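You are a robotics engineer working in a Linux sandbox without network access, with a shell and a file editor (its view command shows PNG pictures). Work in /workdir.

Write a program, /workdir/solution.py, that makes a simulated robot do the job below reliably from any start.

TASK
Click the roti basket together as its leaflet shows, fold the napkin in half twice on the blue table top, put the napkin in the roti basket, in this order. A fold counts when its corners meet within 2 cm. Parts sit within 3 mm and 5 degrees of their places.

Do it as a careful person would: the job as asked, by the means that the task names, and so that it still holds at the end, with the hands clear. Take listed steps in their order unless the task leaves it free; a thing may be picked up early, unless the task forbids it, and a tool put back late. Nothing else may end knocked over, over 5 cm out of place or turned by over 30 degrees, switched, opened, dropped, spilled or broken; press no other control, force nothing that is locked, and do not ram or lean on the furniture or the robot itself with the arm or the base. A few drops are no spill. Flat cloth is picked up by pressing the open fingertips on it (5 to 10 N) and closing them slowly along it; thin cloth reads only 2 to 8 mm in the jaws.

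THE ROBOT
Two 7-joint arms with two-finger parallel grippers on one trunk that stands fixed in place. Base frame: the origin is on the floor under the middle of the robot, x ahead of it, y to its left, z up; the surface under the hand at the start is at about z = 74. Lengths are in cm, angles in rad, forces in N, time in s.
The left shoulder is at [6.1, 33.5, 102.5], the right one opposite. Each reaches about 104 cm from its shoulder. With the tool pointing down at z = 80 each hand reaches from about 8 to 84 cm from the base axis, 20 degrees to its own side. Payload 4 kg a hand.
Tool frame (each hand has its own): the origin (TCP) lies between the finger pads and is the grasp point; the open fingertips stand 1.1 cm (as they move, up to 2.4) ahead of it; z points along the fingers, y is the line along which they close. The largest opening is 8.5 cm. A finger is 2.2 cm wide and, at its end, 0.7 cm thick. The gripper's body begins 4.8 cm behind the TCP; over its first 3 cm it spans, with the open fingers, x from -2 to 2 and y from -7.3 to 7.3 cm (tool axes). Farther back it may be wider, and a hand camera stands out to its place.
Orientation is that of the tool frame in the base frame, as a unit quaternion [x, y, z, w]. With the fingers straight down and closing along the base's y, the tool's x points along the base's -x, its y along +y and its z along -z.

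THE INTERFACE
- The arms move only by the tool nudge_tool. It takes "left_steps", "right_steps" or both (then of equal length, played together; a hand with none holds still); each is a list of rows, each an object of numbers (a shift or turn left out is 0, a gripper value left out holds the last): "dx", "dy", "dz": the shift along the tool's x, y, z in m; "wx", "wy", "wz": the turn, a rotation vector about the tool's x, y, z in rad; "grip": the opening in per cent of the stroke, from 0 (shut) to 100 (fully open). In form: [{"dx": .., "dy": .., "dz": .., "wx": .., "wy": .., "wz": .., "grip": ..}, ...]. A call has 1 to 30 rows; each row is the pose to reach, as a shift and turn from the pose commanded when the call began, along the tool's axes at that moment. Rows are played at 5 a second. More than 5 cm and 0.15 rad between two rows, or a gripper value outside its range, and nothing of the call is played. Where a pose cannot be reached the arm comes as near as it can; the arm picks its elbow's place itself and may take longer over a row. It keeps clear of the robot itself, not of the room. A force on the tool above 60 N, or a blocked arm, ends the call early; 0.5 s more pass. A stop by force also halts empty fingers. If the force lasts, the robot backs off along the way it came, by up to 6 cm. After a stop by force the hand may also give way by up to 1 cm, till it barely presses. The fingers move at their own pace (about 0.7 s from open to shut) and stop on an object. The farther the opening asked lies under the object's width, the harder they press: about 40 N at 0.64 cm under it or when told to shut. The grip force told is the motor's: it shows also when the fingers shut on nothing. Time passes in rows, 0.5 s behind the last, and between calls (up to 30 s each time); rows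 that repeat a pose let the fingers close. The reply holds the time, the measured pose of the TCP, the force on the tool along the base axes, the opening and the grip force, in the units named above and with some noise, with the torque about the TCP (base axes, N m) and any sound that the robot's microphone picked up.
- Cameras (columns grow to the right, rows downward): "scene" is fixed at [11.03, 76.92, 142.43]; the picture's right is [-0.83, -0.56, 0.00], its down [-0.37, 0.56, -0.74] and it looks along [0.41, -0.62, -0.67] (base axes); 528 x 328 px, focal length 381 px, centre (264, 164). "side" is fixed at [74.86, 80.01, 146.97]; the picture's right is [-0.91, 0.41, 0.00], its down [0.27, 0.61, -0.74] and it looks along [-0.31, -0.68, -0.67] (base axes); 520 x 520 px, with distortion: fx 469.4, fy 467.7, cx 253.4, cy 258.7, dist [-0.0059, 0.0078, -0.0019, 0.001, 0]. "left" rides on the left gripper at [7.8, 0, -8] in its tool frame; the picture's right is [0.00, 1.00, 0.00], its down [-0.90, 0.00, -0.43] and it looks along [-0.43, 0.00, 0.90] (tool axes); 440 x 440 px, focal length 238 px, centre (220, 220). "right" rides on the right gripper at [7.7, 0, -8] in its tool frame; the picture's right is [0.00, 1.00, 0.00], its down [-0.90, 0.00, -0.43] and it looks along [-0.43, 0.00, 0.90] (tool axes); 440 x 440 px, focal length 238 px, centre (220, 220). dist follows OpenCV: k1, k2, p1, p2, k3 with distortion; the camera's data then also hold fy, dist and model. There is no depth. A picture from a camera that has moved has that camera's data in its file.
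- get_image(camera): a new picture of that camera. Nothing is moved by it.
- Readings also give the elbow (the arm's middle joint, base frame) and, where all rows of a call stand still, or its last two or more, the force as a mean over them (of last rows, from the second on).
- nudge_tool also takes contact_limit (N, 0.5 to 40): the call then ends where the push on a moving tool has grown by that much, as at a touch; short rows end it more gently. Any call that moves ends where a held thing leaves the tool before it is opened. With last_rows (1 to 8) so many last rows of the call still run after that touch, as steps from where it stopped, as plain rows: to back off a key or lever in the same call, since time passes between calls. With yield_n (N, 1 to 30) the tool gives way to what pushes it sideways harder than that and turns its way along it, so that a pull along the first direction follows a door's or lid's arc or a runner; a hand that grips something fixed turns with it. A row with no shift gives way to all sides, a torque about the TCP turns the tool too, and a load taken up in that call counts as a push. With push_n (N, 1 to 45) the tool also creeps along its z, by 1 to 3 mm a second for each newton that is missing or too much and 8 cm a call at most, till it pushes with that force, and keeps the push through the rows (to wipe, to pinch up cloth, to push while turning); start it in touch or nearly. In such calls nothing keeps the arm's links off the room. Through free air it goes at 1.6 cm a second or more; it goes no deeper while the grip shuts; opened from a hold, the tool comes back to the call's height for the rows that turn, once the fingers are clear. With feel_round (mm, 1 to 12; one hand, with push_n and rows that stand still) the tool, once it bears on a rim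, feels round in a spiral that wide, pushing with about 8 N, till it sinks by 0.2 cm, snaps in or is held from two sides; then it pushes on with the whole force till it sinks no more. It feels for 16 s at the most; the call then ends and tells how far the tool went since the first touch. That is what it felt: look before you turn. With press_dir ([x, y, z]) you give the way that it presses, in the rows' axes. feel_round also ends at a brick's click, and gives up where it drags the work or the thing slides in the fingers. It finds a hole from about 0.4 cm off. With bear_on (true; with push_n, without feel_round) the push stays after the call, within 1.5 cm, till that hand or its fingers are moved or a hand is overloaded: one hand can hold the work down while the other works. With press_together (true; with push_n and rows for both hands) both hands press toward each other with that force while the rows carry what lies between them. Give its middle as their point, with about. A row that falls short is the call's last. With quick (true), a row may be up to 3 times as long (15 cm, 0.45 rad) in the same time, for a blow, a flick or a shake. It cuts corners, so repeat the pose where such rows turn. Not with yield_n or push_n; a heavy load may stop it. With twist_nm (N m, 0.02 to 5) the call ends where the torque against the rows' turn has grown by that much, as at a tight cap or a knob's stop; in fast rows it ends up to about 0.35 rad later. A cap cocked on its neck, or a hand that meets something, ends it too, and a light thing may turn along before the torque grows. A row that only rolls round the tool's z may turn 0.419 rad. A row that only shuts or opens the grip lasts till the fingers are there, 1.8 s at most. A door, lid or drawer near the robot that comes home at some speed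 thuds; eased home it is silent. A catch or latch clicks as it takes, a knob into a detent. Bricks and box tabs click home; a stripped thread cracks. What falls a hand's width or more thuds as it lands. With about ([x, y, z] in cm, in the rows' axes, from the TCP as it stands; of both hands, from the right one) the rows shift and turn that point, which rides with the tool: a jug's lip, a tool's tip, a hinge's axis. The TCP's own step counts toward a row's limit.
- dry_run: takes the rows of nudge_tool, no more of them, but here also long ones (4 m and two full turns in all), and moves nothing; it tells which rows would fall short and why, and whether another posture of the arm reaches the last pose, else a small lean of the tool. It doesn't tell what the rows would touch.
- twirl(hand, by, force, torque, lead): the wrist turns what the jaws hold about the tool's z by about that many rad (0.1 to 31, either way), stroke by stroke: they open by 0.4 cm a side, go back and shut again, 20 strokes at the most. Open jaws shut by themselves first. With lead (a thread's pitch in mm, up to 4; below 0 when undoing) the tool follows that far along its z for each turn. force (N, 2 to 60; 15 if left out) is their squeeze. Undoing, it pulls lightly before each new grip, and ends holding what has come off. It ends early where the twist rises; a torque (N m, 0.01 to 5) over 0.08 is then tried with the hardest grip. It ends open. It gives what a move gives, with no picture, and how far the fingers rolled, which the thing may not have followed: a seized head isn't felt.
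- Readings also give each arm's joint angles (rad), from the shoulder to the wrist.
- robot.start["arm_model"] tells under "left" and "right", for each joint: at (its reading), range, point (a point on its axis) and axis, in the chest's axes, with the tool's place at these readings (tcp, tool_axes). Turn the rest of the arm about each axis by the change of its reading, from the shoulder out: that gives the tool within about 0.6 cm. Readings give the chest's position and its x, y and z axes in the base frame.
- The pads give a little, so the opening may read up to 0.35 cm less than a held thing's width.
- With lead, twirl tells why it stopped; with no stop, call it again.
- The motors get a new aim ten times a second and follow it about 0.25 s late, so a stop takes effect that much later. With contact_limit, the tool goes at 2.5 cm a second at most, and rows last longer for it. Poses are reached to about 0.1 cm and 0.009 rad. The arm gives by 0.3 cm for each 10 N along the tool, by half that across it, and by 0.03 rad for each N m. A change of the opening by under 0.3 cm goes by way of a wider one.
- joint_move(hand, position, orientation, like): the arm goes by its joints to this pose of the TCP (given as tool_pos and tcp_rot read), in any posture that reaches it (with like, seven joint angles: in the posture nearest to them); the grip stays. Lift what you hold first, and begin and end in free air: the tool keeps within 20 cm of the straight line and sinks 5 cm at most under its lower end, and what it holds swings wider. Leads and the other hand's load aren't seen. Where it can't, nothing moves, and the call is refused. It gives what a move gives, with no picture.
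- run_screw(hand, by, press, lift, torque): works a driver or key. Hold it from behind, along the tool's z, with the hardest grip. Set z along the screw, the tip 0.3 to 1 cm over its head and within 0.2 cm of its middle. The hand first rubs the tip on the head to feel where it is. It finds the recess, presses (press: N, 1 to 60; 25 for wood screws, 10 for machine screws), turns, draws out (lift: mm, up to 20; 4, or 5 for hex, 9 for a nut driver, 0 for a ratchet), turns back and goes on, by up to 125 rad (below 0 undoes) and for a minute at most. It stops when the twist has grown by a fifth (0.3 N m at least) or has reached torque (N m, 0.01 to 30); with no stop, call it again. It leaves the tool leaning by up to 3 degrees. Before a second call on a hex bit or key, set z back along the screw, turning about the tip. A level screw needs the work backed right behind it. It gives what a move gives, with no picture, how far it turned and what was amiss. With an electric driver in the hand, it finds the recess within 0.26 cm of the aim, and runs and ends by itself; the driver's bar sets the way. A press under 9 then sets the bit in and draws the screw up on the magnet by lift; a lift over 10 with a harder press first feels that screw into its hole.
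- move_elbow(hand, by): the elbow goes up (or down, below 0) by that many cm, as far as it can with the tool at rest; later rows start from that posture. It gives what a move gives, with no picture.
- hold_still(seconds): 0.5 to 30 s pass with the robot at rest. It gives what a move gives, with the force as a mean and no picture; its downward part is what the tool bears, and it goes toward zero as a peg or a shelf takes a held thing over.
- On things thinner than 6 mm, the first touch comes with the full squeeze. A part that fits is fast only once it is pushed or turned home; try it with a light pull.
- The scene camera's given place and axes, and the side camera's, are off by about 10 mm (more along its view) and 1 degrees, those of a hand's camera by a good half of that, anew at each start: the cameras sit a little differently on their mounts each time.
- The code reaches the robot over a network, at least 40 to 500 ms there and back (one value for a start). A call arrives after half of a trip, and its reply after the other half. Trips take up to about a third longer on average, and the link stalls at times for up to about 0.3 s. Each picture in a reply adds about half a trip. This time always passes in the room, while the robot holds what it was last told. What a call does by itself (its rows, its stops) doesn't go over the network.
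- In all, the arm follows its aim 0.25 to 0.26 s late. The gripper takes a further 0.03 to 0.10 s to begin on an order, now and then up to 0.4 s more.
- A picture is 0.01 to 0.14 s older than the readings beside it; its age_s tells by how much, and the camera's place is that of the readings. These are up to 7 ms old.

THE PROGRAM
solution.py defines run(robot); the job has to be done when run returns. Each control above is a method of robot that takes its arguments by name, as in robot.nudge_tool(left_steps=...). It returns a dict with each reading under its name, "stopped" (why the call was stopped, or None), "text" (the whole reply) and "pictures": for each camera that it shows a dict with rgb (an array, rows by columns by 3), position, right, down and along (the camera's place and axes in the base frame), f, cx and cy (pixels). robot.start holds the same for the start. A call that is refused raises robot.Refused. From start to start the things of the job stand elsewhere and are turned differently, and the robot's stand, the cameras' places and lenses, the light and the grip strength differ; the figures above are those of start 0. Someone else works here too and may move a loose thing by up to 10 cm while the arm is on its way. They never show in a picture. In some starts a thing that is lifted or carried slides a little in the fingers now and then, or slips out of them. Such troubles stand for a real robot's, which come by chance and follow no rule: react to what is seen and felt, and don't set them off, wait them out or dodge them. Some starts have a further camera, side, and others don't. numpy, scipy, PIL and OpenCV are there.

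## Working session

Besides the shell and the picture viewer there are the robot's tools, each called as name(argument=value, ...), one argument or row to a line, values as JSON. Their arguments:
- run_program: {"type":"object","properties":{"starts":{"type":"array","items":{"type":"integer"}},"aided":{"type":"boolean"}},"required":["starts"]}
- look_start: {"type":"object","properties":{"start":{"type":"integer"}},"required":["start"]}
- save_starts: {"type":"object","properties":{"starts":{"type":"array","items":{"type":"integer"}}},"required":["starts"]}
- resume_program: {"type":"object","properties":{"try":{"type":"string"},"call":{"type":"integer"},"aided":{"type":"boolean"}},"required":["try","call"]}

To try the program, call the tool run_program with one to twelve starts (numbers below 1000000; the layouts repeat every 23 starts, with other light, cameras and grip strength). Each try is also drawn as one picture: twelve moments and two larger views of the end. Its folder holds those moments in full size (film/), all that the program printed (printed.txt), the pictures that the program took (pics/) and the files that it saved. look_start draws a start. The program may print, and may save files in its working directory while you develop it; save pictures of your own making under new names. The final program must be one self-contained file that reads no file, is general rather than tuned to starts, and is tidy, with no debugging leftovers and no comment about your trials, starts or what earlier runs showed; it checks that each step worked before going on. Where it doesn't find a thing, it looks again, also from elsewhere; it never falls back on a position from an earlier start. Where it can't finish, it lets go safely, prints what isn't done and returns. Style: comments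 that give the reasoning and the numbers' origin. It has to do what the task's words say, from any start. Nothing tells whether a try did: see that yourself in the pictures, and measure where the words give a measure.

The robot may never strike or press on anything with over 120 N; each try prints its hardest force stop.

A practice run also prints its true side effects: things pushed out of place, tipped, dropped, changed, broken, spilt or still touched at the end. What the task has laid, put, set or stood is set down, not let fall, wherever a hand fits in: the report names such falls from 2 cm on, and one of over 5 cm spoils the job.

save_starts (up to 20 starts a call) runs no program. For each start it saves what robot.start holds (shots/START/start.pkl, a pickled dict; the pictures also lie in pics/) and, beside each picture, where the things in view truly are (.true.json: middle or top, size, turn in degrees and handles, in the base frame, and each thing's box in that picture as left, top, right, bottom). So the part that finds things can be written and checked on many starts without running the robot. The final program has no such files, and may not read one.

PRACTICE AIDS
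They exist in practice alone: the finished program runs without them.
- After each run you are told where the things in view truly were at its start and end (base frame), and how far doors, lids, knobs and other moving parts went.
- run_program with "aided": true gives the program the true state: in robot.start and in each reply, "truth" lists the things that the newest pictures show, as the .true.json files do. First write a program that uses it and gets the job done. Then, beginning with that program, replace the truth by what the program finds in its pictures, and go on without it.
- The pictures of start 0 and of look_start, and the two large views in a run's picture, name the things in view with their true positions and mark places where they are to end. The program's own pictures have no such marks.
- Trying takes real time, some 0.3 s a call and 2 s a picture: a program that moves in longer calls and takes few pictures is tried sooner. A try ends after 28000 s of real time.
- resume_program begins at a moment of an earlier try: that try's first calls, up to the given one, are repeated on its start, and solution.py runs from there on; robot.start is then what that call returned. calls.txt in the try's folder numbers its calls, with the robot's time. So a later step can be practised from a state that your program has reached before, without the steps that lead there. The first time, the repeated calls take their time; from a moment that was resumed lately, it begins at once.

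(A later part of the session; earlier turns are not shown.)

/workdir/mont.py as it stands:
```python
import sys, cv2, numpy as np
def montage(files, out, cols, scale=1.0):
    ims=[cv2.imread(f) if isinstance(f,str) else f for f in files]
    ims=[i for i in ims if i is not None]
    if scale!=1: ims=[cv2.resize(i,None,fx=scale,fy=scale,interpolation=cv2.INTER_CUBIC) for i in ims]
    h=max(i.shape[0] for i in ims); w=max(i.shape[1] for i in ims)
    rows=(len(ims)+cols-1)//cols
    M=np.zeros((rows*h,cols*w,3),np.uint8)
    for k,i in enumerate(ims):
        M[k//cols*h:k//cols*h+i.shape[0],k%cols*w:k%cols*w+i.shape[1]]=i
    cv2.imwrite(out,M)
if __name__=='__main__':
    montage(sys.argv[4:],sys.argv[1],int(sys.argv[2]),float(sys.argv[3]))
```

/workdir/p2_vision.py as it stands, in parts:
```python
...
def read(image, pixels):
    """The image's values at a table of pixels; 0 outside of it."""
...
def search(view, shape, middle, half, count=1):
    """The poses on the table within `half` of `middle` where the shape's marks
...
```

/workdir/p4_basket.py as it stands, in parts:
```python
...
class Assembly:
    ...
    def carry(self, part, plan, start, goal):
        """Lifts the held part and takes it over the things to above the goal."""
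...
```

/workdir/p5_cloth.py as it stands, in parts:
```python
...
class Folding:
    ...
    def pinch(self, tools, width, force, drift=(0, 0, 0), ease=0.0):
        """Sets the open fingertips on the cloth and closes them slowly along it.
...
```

```bash
cd /workdir; ./S 049 | grep -v '^TR *\(-4\|11\)'
```

```text
# 3 VAR H: 11, skew: -35 top 75.6 d [26.71 26.91] op [0.17, 0.14]
a grid is not where it was; looking again
ST flat max 0.8 t [-0.3 0.4 0.5] r [-0.4 -0.2 -0.7] top 76.5
TR 18 max 0.8 t [-0.3 0.3 0.4] r [-0.5 -0.1 -0.7] az 109 L 14.3
TR 6 max 0.8 t [0.2 0.5 0.3] r [-0.7 -0.3 -0.7] az 101 L 16.6
TR 0 max 1.1 t [0.9 0.8 0.9] r [-0.5 -0.4 -0.3] az 107 L 10.5
TR -8 max 0.9 t [0.7 0.8 0.7] r [-0.5 -0.3 -0.6] az 100 L 16.0
ST end max 0.9 t [0.7 0.8 0.8] r [-0.4 -0.1 -0.5] top 79.2
# 6 VAR H: 11, skew: -35 top 75.5 d [26.4  26.7 ] op [0.17, 0.19]
ST flat max 1.0 t [-0. 0.9 0.6] r [-0.5 -0.2 -0.7] top 76.4
TR 18 max 1.0 t [-0.1 0.7 0.4] r [-0.8 -0.2 -0.7] az 106 L 13.8
TR 6 max 1.0 t [-0.2 0.7 0.4] r [-0.6 -0.4 -0.7] az 102 L 16.5
TR 0 max 0.9 t [0.1 0.7 0.7] r [-0.2 -0.3 -0.3] az 107 L 10.9
TR -8 max 0.9 t [-0.1 0.7 0.6] r [-0.7 -0.3 -0.7] az 99 L 16.0
ST end max 0.9 t [-0. 0.7 0.7] r [-0.7 -0.2 -0.6] top 79.0
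# 7 VAR H: 9.5, skew: -25 top 75.6 d [26.34 27.34] op [0.21, 0.19]
it slipped out of the fingers; looking again
FAIL not found: grid
it slipped out of the fingers; looking again
FAIL not found: trim
ST flat max 1.0 t [0. 1. 0.5] r [-0.3 -0.1 -0.7] top 76.3
TR 18 max 1.0 t [-0.1 0.9 0.4] r [-0.7 -0.3 -0.8] az 118 L 14.4
TR 6 max 0.9 t [-0. 0.8 0.3] r [-0.7 -0.4 -0.7] az 114 L 16.2
TR 0 max 1.1 t [0.3 0.9 0.4] r [-0.3 -0.3 -0.2] az 113 L 10.2
TR -8 max 1.1 t [0.3 1. 0.4] r [-0.5 -0.4 -0.6] az 111 L 16.3
ST end max 1.4 t [0.2 0.9 0.3] r [-0.4 -0.2 -0.5] top 79.0
# 8 VAR H: 12.5, skew: -25 top 75.6 d [26.45 26.95] op [0.2, 0.18]
ST flat max 1.0 t [0. 0.9 0.4] r [-0.4 -0. -0.8] top 76.3
TR 18 max 0.9 t [0.2 0.9 0.4] r [-0.4 -0.1 -0.7] az 120 L 14.0
TR 6 max 1.7 t [1. 1.7 0.4] r [-0.5 -0.4 -0.6] az 118 L 16.4
TR 0 max 1.9 t [1.1 1.8 0.5] r [-0.3 -0.3 -0.1] az 118 L 10.9
TR -8 max 1.6 t [1.1 1.6 0.5] r [-0.2 -0.1 -0.5] az 109 L 15.7
ST end max 1.6 t [1.1 1.6 0.5] r [-0. 0.1 -0.4] top 78.9
# 9 VAR H: 11, skew: -15 top 75.6 d [26.61 26.71] op [0.19, 0.21]
ST flat max 1.2 t [-0.6 0.2 0.6] r [-0.8 -0.3 -0.7] top 76.8
TR 18 max 1.3 t [-0.8 -0.1 0.4] r [-1. -0.5 -0.7] az 117 L 14.0
TR 6 max 1.3 t [-0. 0.4 0.5] r [-1.3 -0.7 -0.7] az 117 L 16.5
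TR 0 max 1.1 t [0.7 1.1 1. ] r [-0.3 -0.2 -0.2] az 118 L 10.3
TR -8 max 1.4 t [0.5 0.9 0.7] r [-1.2 -0.8 -0.7] az 114 L 16.5
ST end max 1.4 t [0.6 0.9 0.8] r [-1.2 -0.8 -0.6] top 79.4
# 11 VAR H: 11, skew: -35 top 75.6 d [26.68 26.87] op [0.19, 0.19]
ST flat max 1.2 t [-0.7 -0. 0.5] r [-0.7 -0.5 -0.8] top 76.5
TR 18 max 1.3 t [-0.8 -0.3 0.4] r [-0.8 -0.5 -0.8] az 104 L 14.5
TR 6 max 1.6 t [0.2 0.7 0.4] r [-1.5 -1.3 -0.9] az 95 L 17.6
TR 0 max 1.6 t [1. 1.4 1. ] r [-0.6 -0.7 -0.5] az 100 L 11.9
TR -8 max 1.8 t [0.8 1.3 0.9] r [-1.5 -1.1 -0.8] az 94 L 17.2
ST end max 1.7 t [0.8 1.3 0.9] r [-1.3 -1. -0.8] top 78.0
# 12  
it slipped out of the fingers; looking again
it slipped out of the fingers; looking again
a grid is not where it was; looking again
a grid is not where it was; looking again
the fingers missed a grid; looking again
the fingers missed a grid; looking again
the fingers were stopped short of a grid; looking again
a grid is not where it was; looking again
a grid is not where it was; looking again
a grid is not where it was; looking again
the fingers were stopped short of a grid; looking again
the fingers missed a grid; looking again
FAIL the grids could not be put in
FAIL a trim does not go into its place
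FAIL the napkin does not lie flat
# 14 VAR H: 9.5, skew: -25 top 75.5 d [26.62 27.32] op [0.13, 0.15]
ST flat max 1.7 t [0.5 1.6 0.5] r [-0.4 -0.2 -0.7] top 76.1
TR 18 max 1.7 t [0.6 1.7 0.5] r [-0.5 -0.3 -0.7] az 120 L 14.2
TR 6 max 1.6 t [0.7 1.5 0.4] r [-0.6 -0.5 -0.8] az 119 L 16.1
TR 0 max 2.1 t [1.2 2. 0.6] r [-0.7 -0.5 -0.8] az 118 L 14.1
TR -8 max 2.1 t [1.4 2. 0.6] r [-0.4 -0.4 -0.6] az 114 L 16.2
ST end max 2.0 t [1.2 2. 0.7] r [-0.3 -0.1 -0.5] top 79.2
# 15 VAR H: 12.5, skew: -25 top 75.6 d [26.62 26.92] op [0.2, 0.2]
ST flat max 1.0 t [-0.3 0.4 0.5] r [-0.5 -0.3 -0.8] top 76.3
TR 18 max 0.9 t [-0.2 0.4 0.5] r [-0.7 -0.4 -0.8] az 111 L 14.2
TR 6 max 1.3 t [0.5 1.1 0.5] r [-0.8 -0.7 -0.7] az 110 L 16.6
TR 0 max 1.0 t [0.3 0.7 0.8] r [-0.2 -0.4 -0.4] az 103 L 11.9
TR -8 max 0.8 t [0.3 0.8 0.6] r [-0.4 -0.2 -0.5] az 103 L 16.1
ST end max 0.8 t [0.3 0.8 0.6] r [-0.3 -0.2 -0.4] top 79.1
# 16 VAR H: 9.5, skew: -25 top 75.6 d [26.67 26.55] op [0.21, 0.19]
ST flat max 2.3 t [0.4 1.9 0.4] r [-1.2 0.5 -0.7] top 76.7
TR 18 max 1.9 t [0.2 1.8 0.3] r [-1.3 -0.2 -0.8] az 96 L 14.2
TR 6 max 2.4 t [0.7 2.2 0.2] r [-1.5 -0.8 -0.8] az 98 L 16.7
TR 0 max 3.0 t [1.7 2.5 0.7] r [-1. -1.4 -0.4] az 98 L 11.9
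TR -8 max 2.8 t [1.5 2.7 0.7] r [-1.7 -0.6 -0.8] az 98 L 16.8
ST end max 2.8 t [1.5 2.8 0.7] r [-1.5 -0.4 -0.8] top 78.4
# 20 VAR H: 12.5, skew: -25 top 75.6 d [26.62 27.32] op [0.2, 0.21]
ST flat max 1.4 t [0.2 1.4 0.4] r [-0.3 -0. -0.7] top 76.1
TR 18 max 1.2 t [0.1 1.2 0.4] r [-0.4 0. -0.7] az 121 L 13.8
TR 6 max 1.6 t [0.5 1.6 0.4] r [-0.3 -0.2 -0.6] az 121 L 16.3
TR 0 max 1.9 t [0.7 1.8 0.4] r [-0.1 -0.3 -0.1] az 119 L 10.6
TR -8 max 1.7 t [0.6 1.6 0.3] r [-0.1 -0.2 -0.6] az 110 L 15.9
ST end max 1.7 t [0.4 1.7 0.4] r [-0.1 -0. -0.6] top 79.1
# 22 VAR H: 11, skew: -15 top 75.6 d [26.5  27.31] op [0.21, 0.21]
ST flat max 1.2 t [-0.1 1. 0.6] r [-0.6 -0.3 -0.7] top 76.3
TR 18 max 1.0 t [-0.2 0.8 0.4] r [-0.7 -0.5 -0.7] az 121 L 14.0
TR 6 max 1.6 t [0.3 1.2 0.4] r [-1. -1. -0.8] az 126 L 16.3
TR 0 max 1.6 t [0.6 1.6 0.3] r [-0. 0. -0.] az 131 L 10.0
TR -8 max 1.8 t [0.7 1.6 0.4] r [-0.6 -0.9 -0.6] az 123 L 16.3
ST end max 1.7 t [0.5 1.6 0.4] r [-0.6 -0.7 -0.5] top 79.4
```

```bash
cd /workdir; python mont.py tmp.png 4 1.0 $(for s in 14 8 11 16 15 6 22 7 20 3 9; do ls runs/049_start$s/*look_down_r.png | tail -1; done)
```

```text
(no output)
```

View /workdir/tmp.png

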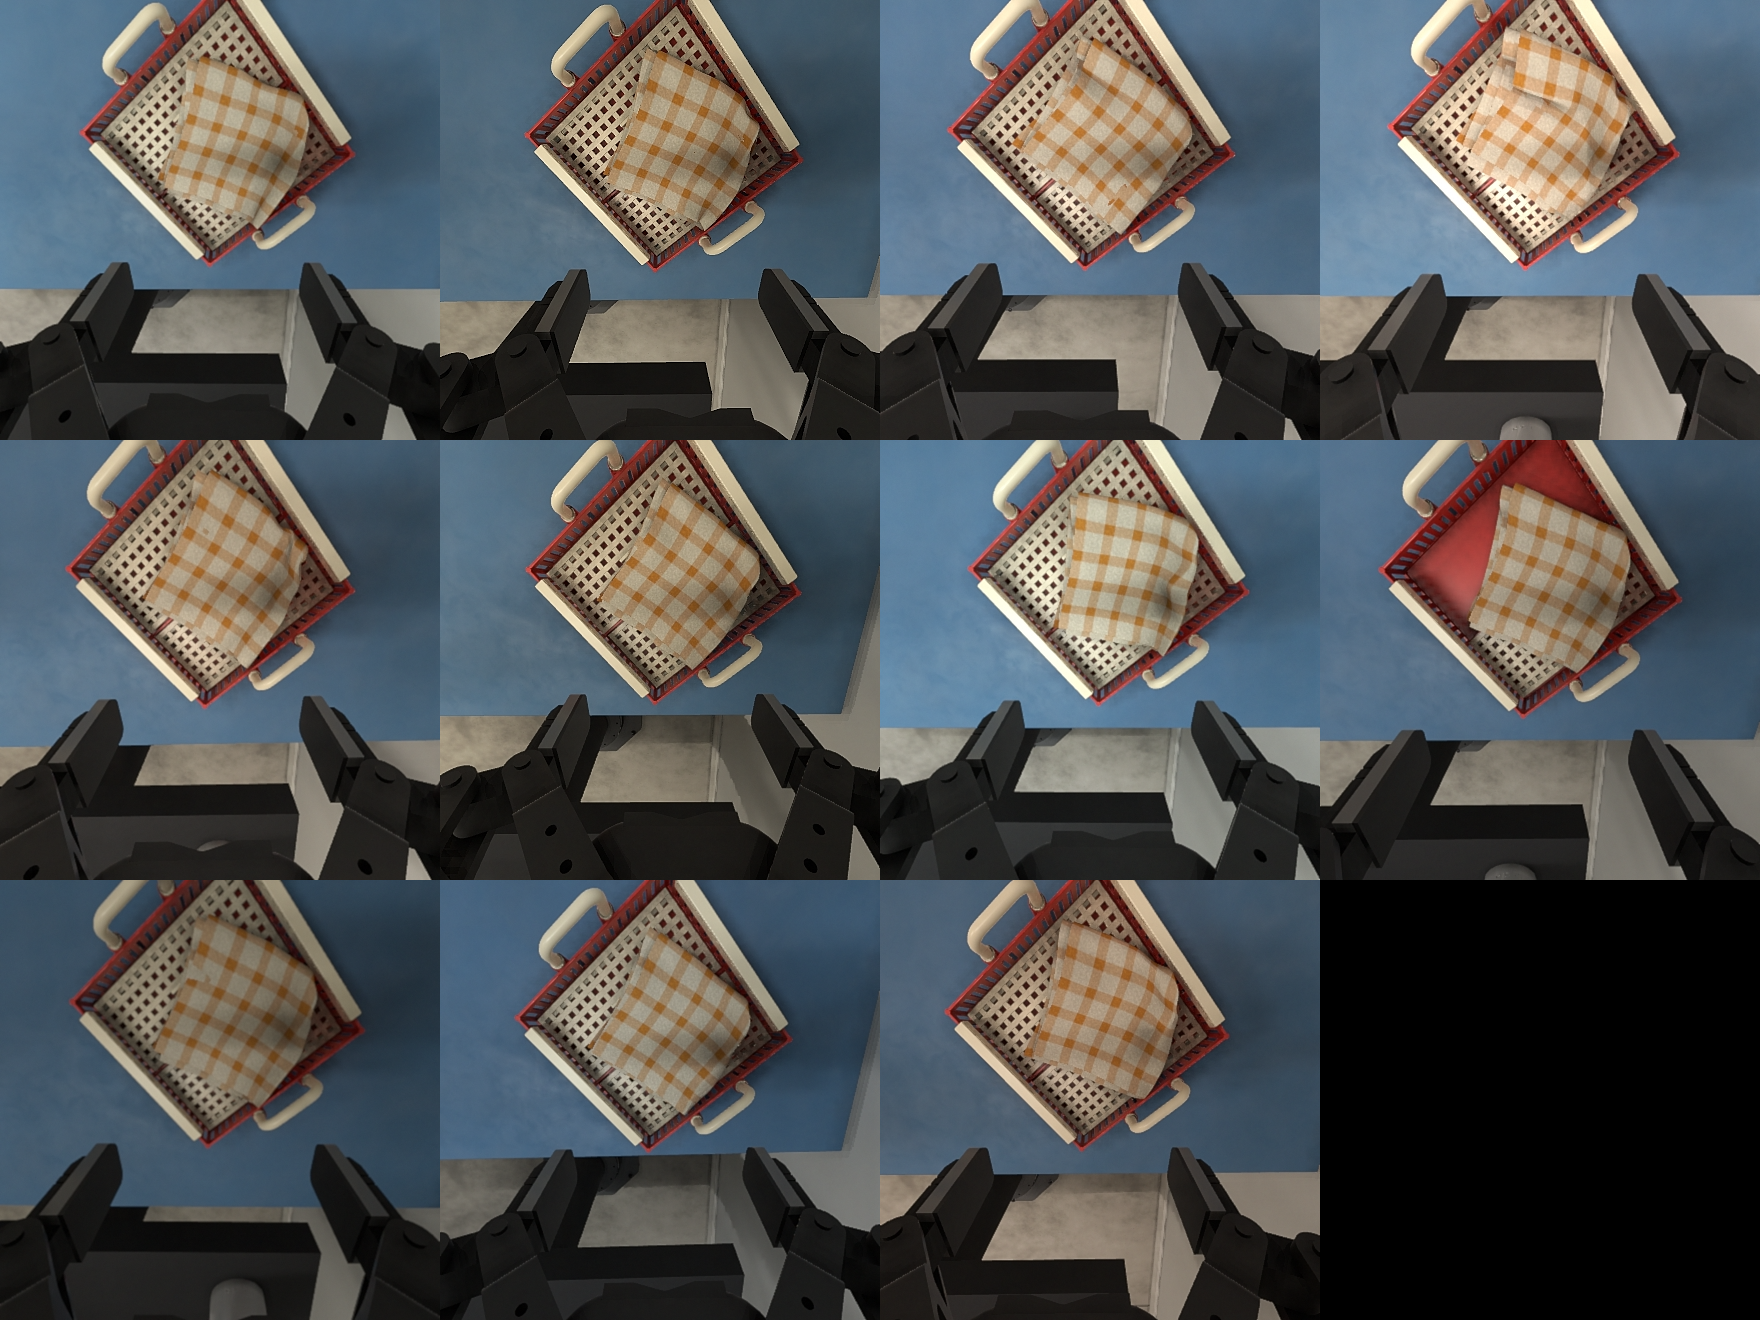

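```bash
cd /workdir; cat > t51.py <<'E'
import glob,re,numpy as np
np.set_printoptions(precision=1,suppress=True,linewidth=220)
for r in('038','047','048','049'):
  for f in sorted(glob.glob(f'runs/{r}_start*/log.txt'),key=lambda f:int(f.split('start')[1].split('/')[0])):
    L=open(f).read().splitlines(); g=lambda tag:[np.array(eval(re.search(r'\[\[.*?\]\]',l).group())) for l in L if l.startswith('NAP '+tag)]
    f1,f2,p=g('fold1'),g('fold2'),g('pinch')
    if not f2: continue
    a,b=f1[0],f2[0]; t=np.array([-1,1,0])/2**.5; rr=np.array([1,1,0])/2**.5
    ops=[l.split('op')[-1] for l in L if l.startswith('NAP pinch')][0]
    top=[l.split('top')[1].split()[0] for l in L if l.startswith('NAP pinch')][0]
    print(r,f.split('start')[1].split('/')[0].rjust(2),'f1 D-A',(a[3]-a[0])[:2],'C-B',(a[2]-a[1])[:2],'B-A',(a[1]-a[0])[:2],'| A moved',(b[0]-a[0])[:2],'t',(b[1:]-b[0])@t,'r',(b[1:]-b[0])@rr,'max %.1f'%max(np.linalg.norm(x-y) for x in b for y in b),top,ops)
E
python t51.py
```

```text
038  1 f1 D-A [-0.5 -0.3] C-B [ 0.7 -0.1] B-A [ -0.5 -30.3] | A moved [-1.3  0.6] t [-0.4  0.6  0.4] r [-0.6 -0.2 -0.7] max 1.1 75.6  [0.19, 0.2]
038  6 f1 D-A [-0.3 -0.7] C-B [ 1.5 -1. ] B-A [ -1.  -29.9] | A moved [-1.4  0.6] t [ 0.   1.8 -0.1] r [-1.   0.6 -0.7] max 2.4 75.5  [0.19, 0.16]
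038  7 f1 D-A [-0.4 -0.4] C-B [ 0.2 -0.3] B-A [  0.2 -30.3] | A moved [-1.4  0.5] t [0.4 1.8 0.1] r [-0.1  0.1 -0.6] max 1.8 75.5  [0.2, 0.26]
038 11 f1 D-A [-2.2 -1.1] C-B [ 0.3 -0.7] B-A [  1.1 -30.2] | A moved [-1.6  0.6] t [-1.4 -0.6  1.5] r [-0.7 -0.1 -2.2] max 3.3 75.5  [0.31, 0.2]
038 12 f1 D-A [ 2.8 -1.8] C-B [ 0.5 -1.7] B-A [  1.3 -30.3] | A moved [-1.4  0.5] t [-2.7  0.2 -3.1] r [-0.1  1.2  0.8] max 3.3 75.7  [0.26, 0.2]
038 14 f1 D-A [2. 1.] C-B [5.8 0.1] B-A [ -3.1 -29.3] | A moved [-1.3  0.4] t [-1.9  1.1 -0.5] r [-0.4  2.8  2.2] max 4.4 75.6  [0.19, 0.22]
038 15 f1 D-A [-0.2 -0.6] C-B [ 1.6 -0.8] B-A [ -1.2 -30.1] | A moved [-1.6  0.5] t [ 0.1  2.5 -0.2] r [-0.6  0.6 -0.6] max 3.0 75.5  [0.2, 0.15]
038 16 f1 D-A [ 2.6 -1.3] C-B [ 0.3 -1.3] B-A [  2.7 -30.1] | A moved [-1.3  0.3] t [-3.5 -1.1 -2.4] r [0.  1.2 1. ] max 3.5 75.5  [0.22, 0.21]
038 17 f1 D-A [-0.4 -0.4] C-B [ 0.2 -0.4] B-A [  0.2 -30.3] | A moved [-1.4  0.5] t [-0.3  0.8  0.1] r [-0.3  0.1 -0.7] max 1.3 75.5  [0.22, 0.23]
038 20 f1 D-A [-0.4 -0.4] C-B [ 0.3 -0.3] B-A [ -0.1 -30.3] | A moved [-1.4  0.7] t [-0.6  0.3 -0.1] r [-0.4  0.1 -0.6] max 1.1 75.5  [0.21, 0.21]
038 21 f1 D-A [-0.4 -0.4] C-B [ 0.2 -0.4] B-A [  0.  -30.2] | A moved [-1.5  0.6] t [0.1 1.  0.1] r [-0.2  0.3 -0.7] max 1.3 75.6  [0.19, 0.19]
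038 22 f1 D-A [-0.6 -0.4] C-B [ 0.3 -0.3] B-A [ -0.2 -30.3] | A moved [-1.4  0.8] t [-0.4  0.6  0.4] r [-0.6 -0.3 -0.8] max 1.0 75.5  [0.19, 0.22]
047  3 f1 D-A [-0.8 -0.1] C-B [ 0.4 -0.1] B-A [ -0.3 -30.3] | A moved [-1.4  0.7] t [0.2 1.1 0.6] r [-0.2  0.  -0.7] max 1.1 75.6  [0.16, 0.16]
047  6 f1 D-A [-0.7 -0.3] C-B [ 0.3 -0.1] B-A [ -0.2 -30.3] | A moved [-1.4  0.8] t [-0.6  0.   0.4] r [-0.6 -0.3 -0.8] max 1.0 75.6  [0.2, 0.16]
047  7 f1 D-A [-0.9 -0.2] C-B [ 0.3 -0.1] B-A [ -0.2 -30.3] | A moved [-1.4  0.8] t [-0.1  0.8  0.6] r [-0.6 -0.4 -0.8] max 1.0 75.6  [0.21, 0.22]
047  8 f1 D-A [-0.6 -0.4] C-B [ 0.3 -0.1] B-A [ -0.1 -30.3] | A moved [-1.3  0.6] t [0.  0.9 0.3] r [-0.3  0.1 -0.7] max 1.0 75.6  [0.2, 0.21]
047  9 f1 D-A [-0.7 -0.3] C-B [ 0.3 -0.1] B-A [  0.  -30.3] | A moved [-1.4  0.6] t [-0.1  0.5  0.4] r [-0.3 -0.1 -0.7] max 0.8 75.6  [0.21, 0.21]
047 11 f1 D-A [-0.7 -0.2] C-B [ 0.3 -0.1] B-A [ -0.1 -30.3] | A moved [-1.5  0.7] t [-0.6  0.2  0.4] r [-0.6 -0.4 -0.7] max 1.0 75.6  [0.23, 0.19]
047 12 f1 D-A [-0.7 -0.4] C-B [ 0.3 -0.3] B-A [  0.1 -30.3] | A moved [-1.3  0.7] t [-0.7  0.3  0.4] r [-0.6 -0.3 -0.8] max 1.1 75.6  [0.21, 0.22]
047 14 f1 D-A [-0.8 -0.2] C-B [0.3 0. ] B-A [  0.1 -30.3] | A moved [-1.4  0.6] t [-0.1  0.8  0.4] r [-0.1  0.1 -0.7] max 1.0 75.6  [0.17, 0.15]
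047 15 f1 D-A [-0.6 -0.4] C-B [ 0.2 -0.3] B-A [ -0.1 -30.3] | A moved [-1.4  0.6] t [0.  1.  0.3] r [-0.4 -0.  -0.8] max 1.1 75.6  [0.2, 0.2]
047 16 f1 D-A [-0.6 -0.4] C-B [ 0.4 -0.2] B-A [ -0.1 -30.3] | A moved [-1.3  0.6] t [-0.6  0.3  0.4] r [-0.7 -0.4 -0.8] max 1.0 75.5  [0.21, 0.2]
047 20 f1 D-A [-0.9 -0.3] C-B [ 0.2 -0.1] B-A [ -0.4 -30.3] | A moved [-1.5  0.7] t [-0.1  0.9  0.4] r [-0.5 -0.2 -0.8] max 1.0 75.6  [0.21, 0.21]
047 22 f1 D-A [-0.7 -0.3] C-B [ 0.4 -0.2] B-A [ -0.2 -30.3] | A moved [-1.4  0.6] t [-0.6  0.2  0.5] r [-0.6 -0.2 -0.8] max 1.1 75.6  [0.2, 0.2]
048  3 f1 D-A [-0.8 -0.2] C-B [ 0.3 -0.1] B-A [ -0.3 -30.3] | A moved [-1.5  0.8] t [-0.4  0.2  0.5] r [-0.4 -0.2 -0.8] max 1.0 75.6  [0.16, 0.15]
048  6 f1 D-A [-0.8 -0.3] C-B [ 0.4 -0.1] B-A [ -0.2 -30.3] | A moved [-1.4  0.7] t [-0.8  0.   0.3] r [-0.4 -0.1 -0.7] max 1.2 75.6  [0.17, 0.17]
048  7 f1 D-A [-0.8 -0.1] C-B [0.4 0. ] B-A [ -0.3 -30.3] | A moved [-1.4  0.8] t [-0.3  0.4  0.5] r [-0.4 -0.1 -0.8] max 0.9 75.6  [0.19, 0.19]
048  8 f1 D-A [-0.8 -0.2] C-B [ 0.3 -0.1] B-A [ -0.3 -30.3] | A moved [-1.5  0.8] t [0.1 1.2 0.4] r [-0.5 -0.4 -0.7] max 1.3 75.6  [0.19, 0.2]
048  9 f1 D-A [-1.   0.1] C-B [0.6 0.2] B-A [ -1.  -30.3] | A moved [-1.5  0.5] t [0.4 0.6 0.9] r [-0.4 -0.2 -0.8] max 1.2 75.5  [0.01, 0.19]
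048 11 f1 D-A [-0.3 -0.6] C-B [ 0.3 -0.5] B-A [  0.3 -30.3] | A moved [-1.4  0.6] t [-1.5 -0.6  0.2] r [-0.4 -0.1 -0.8] max 1.8 75.6  [0.41, 0.2]
048 12 f1 D-A [-0.9 -0.2] C-B [ 0.4 -0.1] B-A [ -0.3 -30.3] | A moved [-1.5  0.8] t [-0.4  0.6  0.5] r [-0.2  0.1 -0.8] max 1.0 75.5  [0.2, 0.18]
048 14 f1 D-A [-0.8 -0.3] C-B [ 0.3 -0.2] B-A [ -0.4 -30.3] | A moved [-1.5  0.7] t [-0.4  0.8  0.3] r [-0.5 -0.3 -0.8] max 1.2 75.6  [0.14, 0.15]
048 15 f1 D-A [-0.5 -0.4] C-B [ 0.3 -0.2] B-A [  0.  -30.3] | A moved [-1.5  0.6] t [-1.1 -0.2  0.4] r [-0.4 -0.1 -0.8] max 1.5 75.6  [0.22, 0.19]
048 16 f1 D-A [-0.6  0. ] C-B [3.  0.1] B-A [ -3.1 -30.2] | A moved [-1.6  0.4] t [-0.6  1.8  0.6] r [-1.8 -0.1 -0.5] max 3.0 75.5  [0.2, 0.21]
048 20 f1 D-A [-0.7 -0.3] C-B [ 0.2 -0.2] B-A [  0.1 -30. ] | A moved [-1.6  0.6] t [-0.4  1.1  0.6] r [-0.6 -0.2 -0.8] max 1.5 75.6  [0.2, 0.22]
048 22 f1 D-A [-0.6 -0.4] C-B [ 0.4 -0.2] B-A [ -0.2 -30.3] | A moved [-1.4  0.4] t [-0.4  0.4  0.5] r [-0.5 -0.2 -0.8] max 0.9 75.5  [0.18, 0.18]
049  3 f1 D-A [-0.8 -0.3] C-B [ 0.3 -0.1] B-A [ -0.2 -30.3] | A moved [-1.5  0.7] t [-0.3  0.4  0.4] r [-0.4 -0.2 -0.7] max 0.8 75.6  [0.17, 0.14]
049  6 f1 D-A [-0.8 -0.1] C-B [ 0.4 -0.1] B-A [ -0.3 -30.3] | A moved [-1.4  0.7] t [-0.1  0.8  0.5] r [-0.5 -0.3 -0.8] max 1.0 75.5  [0.17, 0.19]
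049  7 f1 D-A [-0.8 -0.2] C-B [ 0.3 -0.1] B-A [ -0.3 -30.3] | A moved [-1.6  0.8] t [0.  1.  0.4] r [-0.3 -0.1 -0.7] max 1.0 75.6  [0.21, 0.19]
049  8 f1 D-A [-0.8 -0.3] C-B [ 0.2 -0.2] B-A [ -0.4 -30.3] | A moved [-1.4  0.7] t [-0.   0.9  0.4] r [-0.4 -0.1 -0.8] max 1.0 75.6  [0.2, 0.18]
049  9 f1 D-A [-0.7 -0.3] C-B [ 0.5 -0.1] B-A [ -0.4 -30.3] | A moved [-1.5  0.6] t [-0.7  0.1  0.5] r [-0.7 -0.3 -0.8] max 1.2 75.6  [0.19, 0.21]
049 11 f1 D-A [-0.6 -0.3] C-B [ 0.3 -0.1] B-A [ -0.1 -30.3] | A moved [-1.5  0.8] t [-0.7 -0.1  0.4] r [-0.7 -0.5 -0.8] max 1.2 75.6  [0.19, 0.19]
049 14 f1 D-A [-0.8 -0.2] C-B [ 0.4 -0.1] B-A [ -0.2 -30.3] | A moved [-1.5  0.7] t [0.4 1.6 0.4] r [-0.4 -0.4 -0.7] max 1.7 75.5  [0.13, 0.15]
049 15 f1 D-A [-0.8 -0.3] C-B [ 0.3 -0.1] B-A [ -0.4 -30.3] | A moved [-1.5  0.8] t [-0.4  0.4  0.4] r [-0.5 -0.3 -0.8] max 1.0 75.6  [0.2, 0.2]
049 16 f1 D-A [-0.5 -0.3] C-B [ 2.5 -0.2] B-A [ -3.  -30.1] | A moved [-1.5  0.9] t [0.4 1.9 0.4] r [-1.2  0.5 -0.7] max 2.3 75.6  [0.21, 0.19]
049 20 f1 D-A [-0.8 -0.3] C-B [ 0.2 -0.2] B-A [ -0.1 -30.3] | A moved [-1.7  0.7] t [0.1 1.4 0.4] r [-0.3 -0.1 -0.8] max 1.4 75.6  [0.2, 0.21]
049 22 f1 D-A [-0.8 -0.3] C-B [ 0.4 -0.2] B-A [ -0.2 -30.3] | A moved [-1.5  0.7] t [-0.1  1.   0.5] r [-0.6 -0.4 -0.8] max 1.2 75.6  [0.21, 0.21]
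```

```bash
cd /workdir; ls runs/049_start16 | grep png | tail -18 | tr '\n' ' '; python - <<'E'
import glob,cv2
from mont import montage
ims=[]
for r,s in((49,16),(48,16),(47,16),(49,14),(49,11),(49,20),(49,3),(49,6)):
    f=sorted(glob.glob(f'runs/{r:03d}_start{s}/*look_down_r.png'))[-2]; im=cv2.imread(f)[40:270,100:330]; ims.append(cv2.resize(im,None,fx=2,fy=2,interpolation=cv2.INTER_CUBIC))
montage(ims,'tmp.png',4)
E
```

```text
062_look_down_r.png 063_pinch.png 064_carry.png 065_carry.png 066_fold1.png 067_carry.png 068_fold2.png 069_look_down_r.png 070_look_down_r.png 071_pinch.png 072_tr.png 073_tr.png 074_tr.png 075_tr.png 076_tr.png 077_tr.png 078_look_down_r.png film.png 
```

View /workdir/tmp.png

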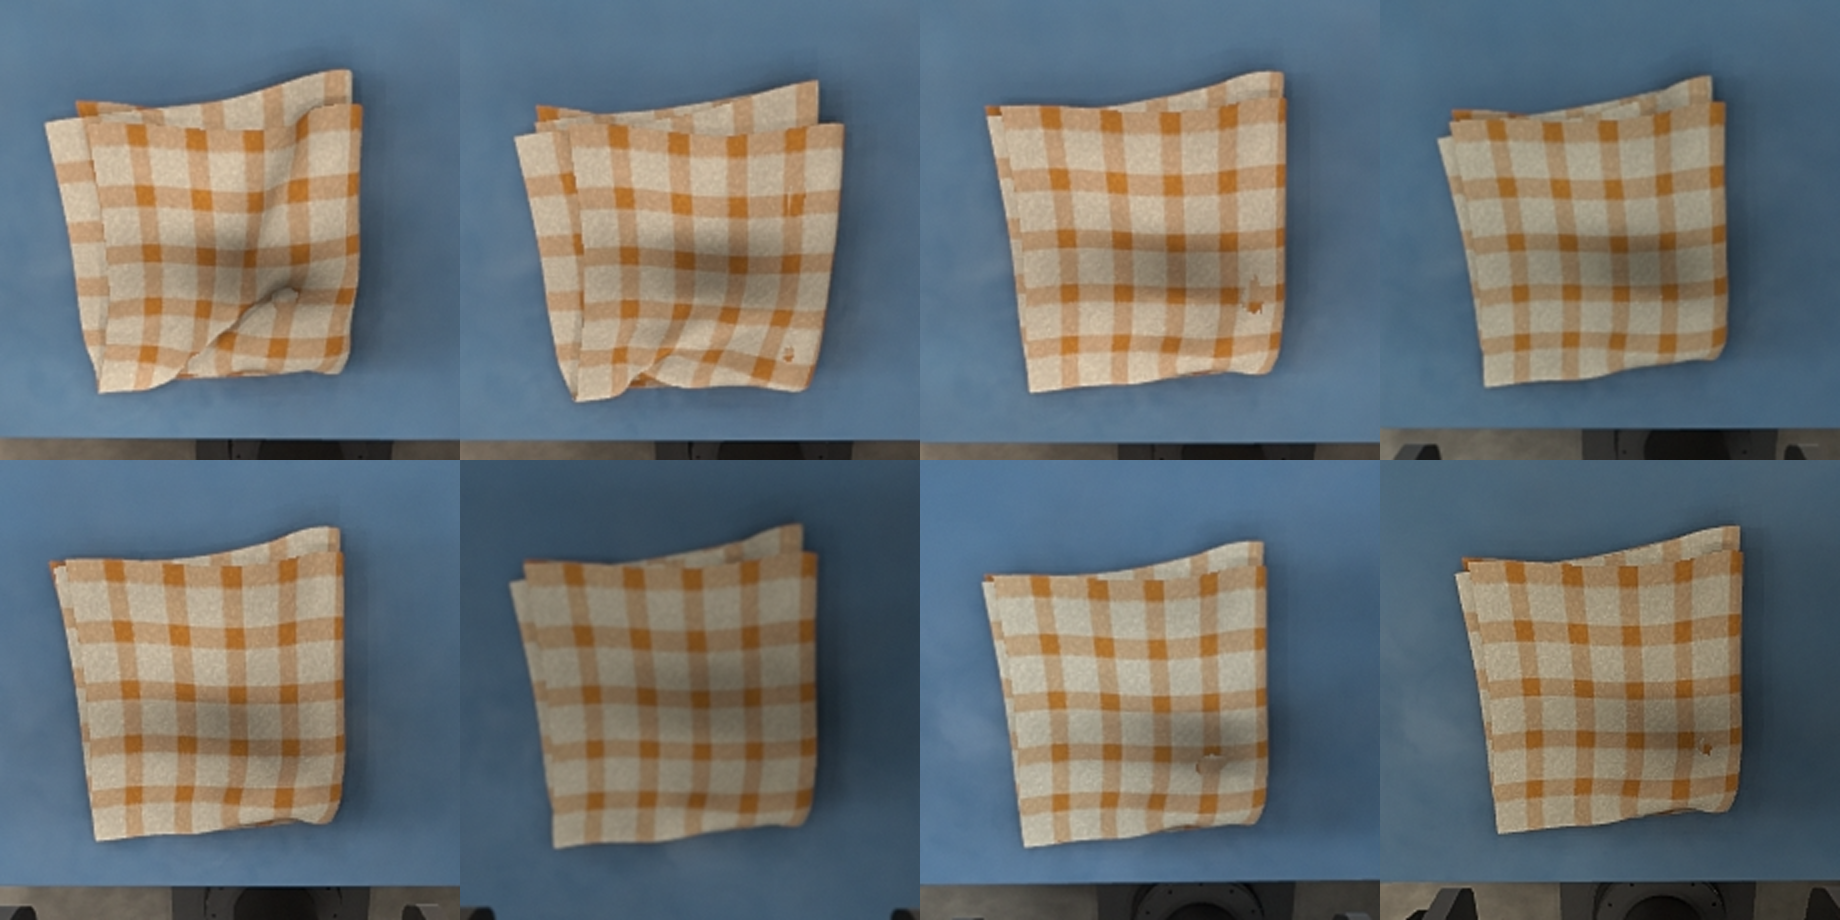

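```bash
cd /workdir; for r in 047 048 049; do grep -h '^== napkin\|^NAP' runs/${r}_start16/log.txt | head -6 | cut -c1-200; echo; done; grep -h '^== napkin\|^NAP' runs/049_start22/log.txt | head -5 | cut -c1-200;  python - <<'E'
import glob,cv2
from mont import montage
ims=[]
for r,s in((49,16),(48,16),(47,16)):
    fs=sorted(glob.glob(f'runs/{r:03d}_start{s}/*pinch.png'))[:1]+sorted(glob.glob(f'runs/{r:03d}_start{s}/*carry.png'))[:2]
    for f in fs: im=cv2.imread(f)[40:240,150:400]; ims.append(cv2.resize(im,None,fx=2.4,fy=2.4,interpolation=cv2.INTER_CUBIC))
montage(ims,'tmp.png',3)
E
```

```text
== napkin [53.82 -2.53 74.1 ] [55.18  8.36 74.1 ] [ 52.7  -14.66  74.1 ] err [-0.01 -0.08 -0.03] [ 0.08 -4.24  0.  ] [ 0.15  2.84 -0.05]
NAP pinch 402.7 [[41.9, 14.1, 74.1], [39.4, -16.1, 74.1], [65.9, -18.9, 74.2], [68.4, 11.3, 74.1]] top 75.5 d [26.65 26.65 30.3  30.3  40.8  39.9 ] op [0.21, 0.2]
NAP carry 407.1 [[62.5, 21.0, 77.1], [61.6, -9.3, 77.5], [62.2, -9.5, 77.3], [62.8, 19.7, 77.5]] top 92.4 d [ 1.39  0.66 30.32 29.21 30.5  29.02] op [0.21, 0.2]
NAP carry 413.6 [[55.4, 21.3, 74.1], [55.4, -9.0, 74.1], [55.7, -9.2, 74.2], [54.7, 20.9, 74.2]] top 76.2 d [ 0.81  0.37 30.3  30.12 30.5  29.91] op [0.21, 0.2]
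NAP fold1 421.5 [[55.4, 21.3, 74.1], [55.3, -9.0, 74.1], [55.7, -9.2, 74.3], [54.8, 20.9, 74.2]] top 76.1 d [ 0.73  0.49 30.3  30.11 30.5  29.9 ] op [8.52, 0.2]
NAP carry 429.6 [[55.3, 21.3, 74.1], [55.6, 19.9, 74.4], [54.7, 21.2, 74.3], [54.4, 21.0, 74.2]] top 77.0 d [0.95 1.58 1.46 0.37 0.64 1.64] op [8.52, 0.16]

== napkin [53.72 -2.53 74.1 ] [55.13  8.41 74.1 ] [ 52.69 -14.68  74.1 ] err [-0.1  -0.08 -0.03] [ 0.03 -4.19  0.  ] [ 0.14  2.82 -0.05]
NAP pinch 420.9 [[42.0, 14.6, 74.1], [39.2, -15.7, 74.1], [64.5, -19.0, 74.2], [68.4, 11.0, 74.1]] top 75.5 d [26.64 25.51 30.43 30.25 40.44 39.57] op [0.2, 0.21]
NAP carry 425.4 [[62.6, 20.8, 77.2], [61.2, -8.5, 79.2], [62.9, -9.6, 77.7], [63.7, 19.9, 77.7]] top 92.4 d [ 1.51  2.52 29.4  29.51 30.41 28.55] op [0.2, 0.21]
NAP carry 431.9 [[55.5, 20.5, 74.1], [52.3, -9.6, 74.1], [55.2, -9.5, 74.2], [54.8, 20.6, 74.2]] top 76.1 d [ 0.71  2.9  30.27 30.1  30.   30.3 ] op [0.2, 0.21]
NAP fold1 439.5 [[55.3, 20.5, 74.1], [52.2, -9.7, 74.1], [55.2, -9.6, 74.2], [54.7, 20.5, 74.2]] top 75.9 d [ 0.61  3.   30.36 30.1  30.1  30.3 ] op [8.5, 0.21]
NAP carry 447.6 [[55.3, 20.5, 74.1], [54.3, 18.0, 74.6], [54.5, 21.5, 74.1], [54.7, 20.6, 74.2]] top 77.2 d [0.62 3.54 2.74 0.93 1.28 2.66] op [8.5, 0.21]

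== napkin [53.82 -2.48 74.1 ] [55.21  8.47 74.1 ] [ 52.69 -14.64  74.1 ] err [-0.01 -0.03 -0.03] [ 0.11 -4.13  0.  ] [ 0.14  2.86 -0.05]
NAP pinch 401.0 [[41.7, 14.2, 74.1], [39.3, -16.1, 74.1], [65.7, -18.9, 74.2], [68.2, 11.2, 74.1]] top 75.6 d [26.67 26.55 30.39 30.2  40.89 39.76] op [0.21, 0.19]
NAP carry 405.2 [[61.2, 21.4, 77.4], [63.0, -8.3, 78.2], [64.1, -9.5, 77.9], [63.7, 20.2, 77.6]] top 92.4 d [ 2.78  1.66 29.77 29.7  31.04 28.51] op [0.21, 0.19]
NAP carry 411.9 [[55.5, 20.7, 74.1], [52.8, -9.4, 74.1], [55.0, -9.6, 74.3], [55.0, 20.4, 74.2]] top 76.2 d [ 0.59  2.22 30.22 30.   30.3  29.88] op [0.21, 0.19]
NAP fold1 419.5 [[55.5, 20.2, 74.1], [52.5, -9.9, 74.1], [55.0, -10.1, 74.3], [55.0, 19.9, 74.2]] top 76.2 d [ 0.59  2.52 30.25 30.   30.3  29.9 ] op [8.51, 0.19]
NAP carry 427.6 [[55.2, 20.4, 74.1], [54.2, 19.6, 74.5], [54.1, 22.2, 74.1], [54.4, 20.3, 74.2]] top 76.9 d [0.81 2.63 1.34 1.93 2.11 0.79] op [8.51, 0.17]

== napkin [57.03 -2.59 74.1 ] [56.98  8.44 74.1 ] [ 57.69 -14.65  74.1 ] err [-0.1  -0.02 -0.03] [ 0.53 -4.11  0.  ] [-0.11  3.05 -0.05]
NAP pinch 406.3 [[43.2, 12.5, 74.1], [44.1, -17.8, 74.1], [71.4, -17.2, 74.1], [69.7, 13.0, 74.1]] top 75.6 d [26.5  27.31 30.31 30.25 40.96 40.05] op [0.21, 0.21]
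NAP carry 410.6 [[62.5, 21.6, 77.2], [61.3, -8.7, 77.3], [61.9, -9.0, 77.1], [63.4, 20.7, 77.9]] top 92.3 d [ 1.45  0.7  30.32 29.75 30.61 29.48] op [0.21, 0.21]
NAP carry 417.2 [[55.0, 21.5, 74.1], [54.8, -8.8, 74.1], [55.1, -9.0, 74.2], [54.1, 21.2, 74.2]] top 76.1 d [ 0.95  0.37 30.3  30.22 30.5  30.01] op [0.21, 0.21]
NAP fold1 424.8 [[55.0, 21.5, 74.1], [54.8, -8.8, 74.1], [55.2, -9.0, 74.3], [54.2, 21.2, 74.2]] top 76.0 d [ 0.86  0.49 30.3  30.22 30.5  30.01] op [8.46, 0.21]
```

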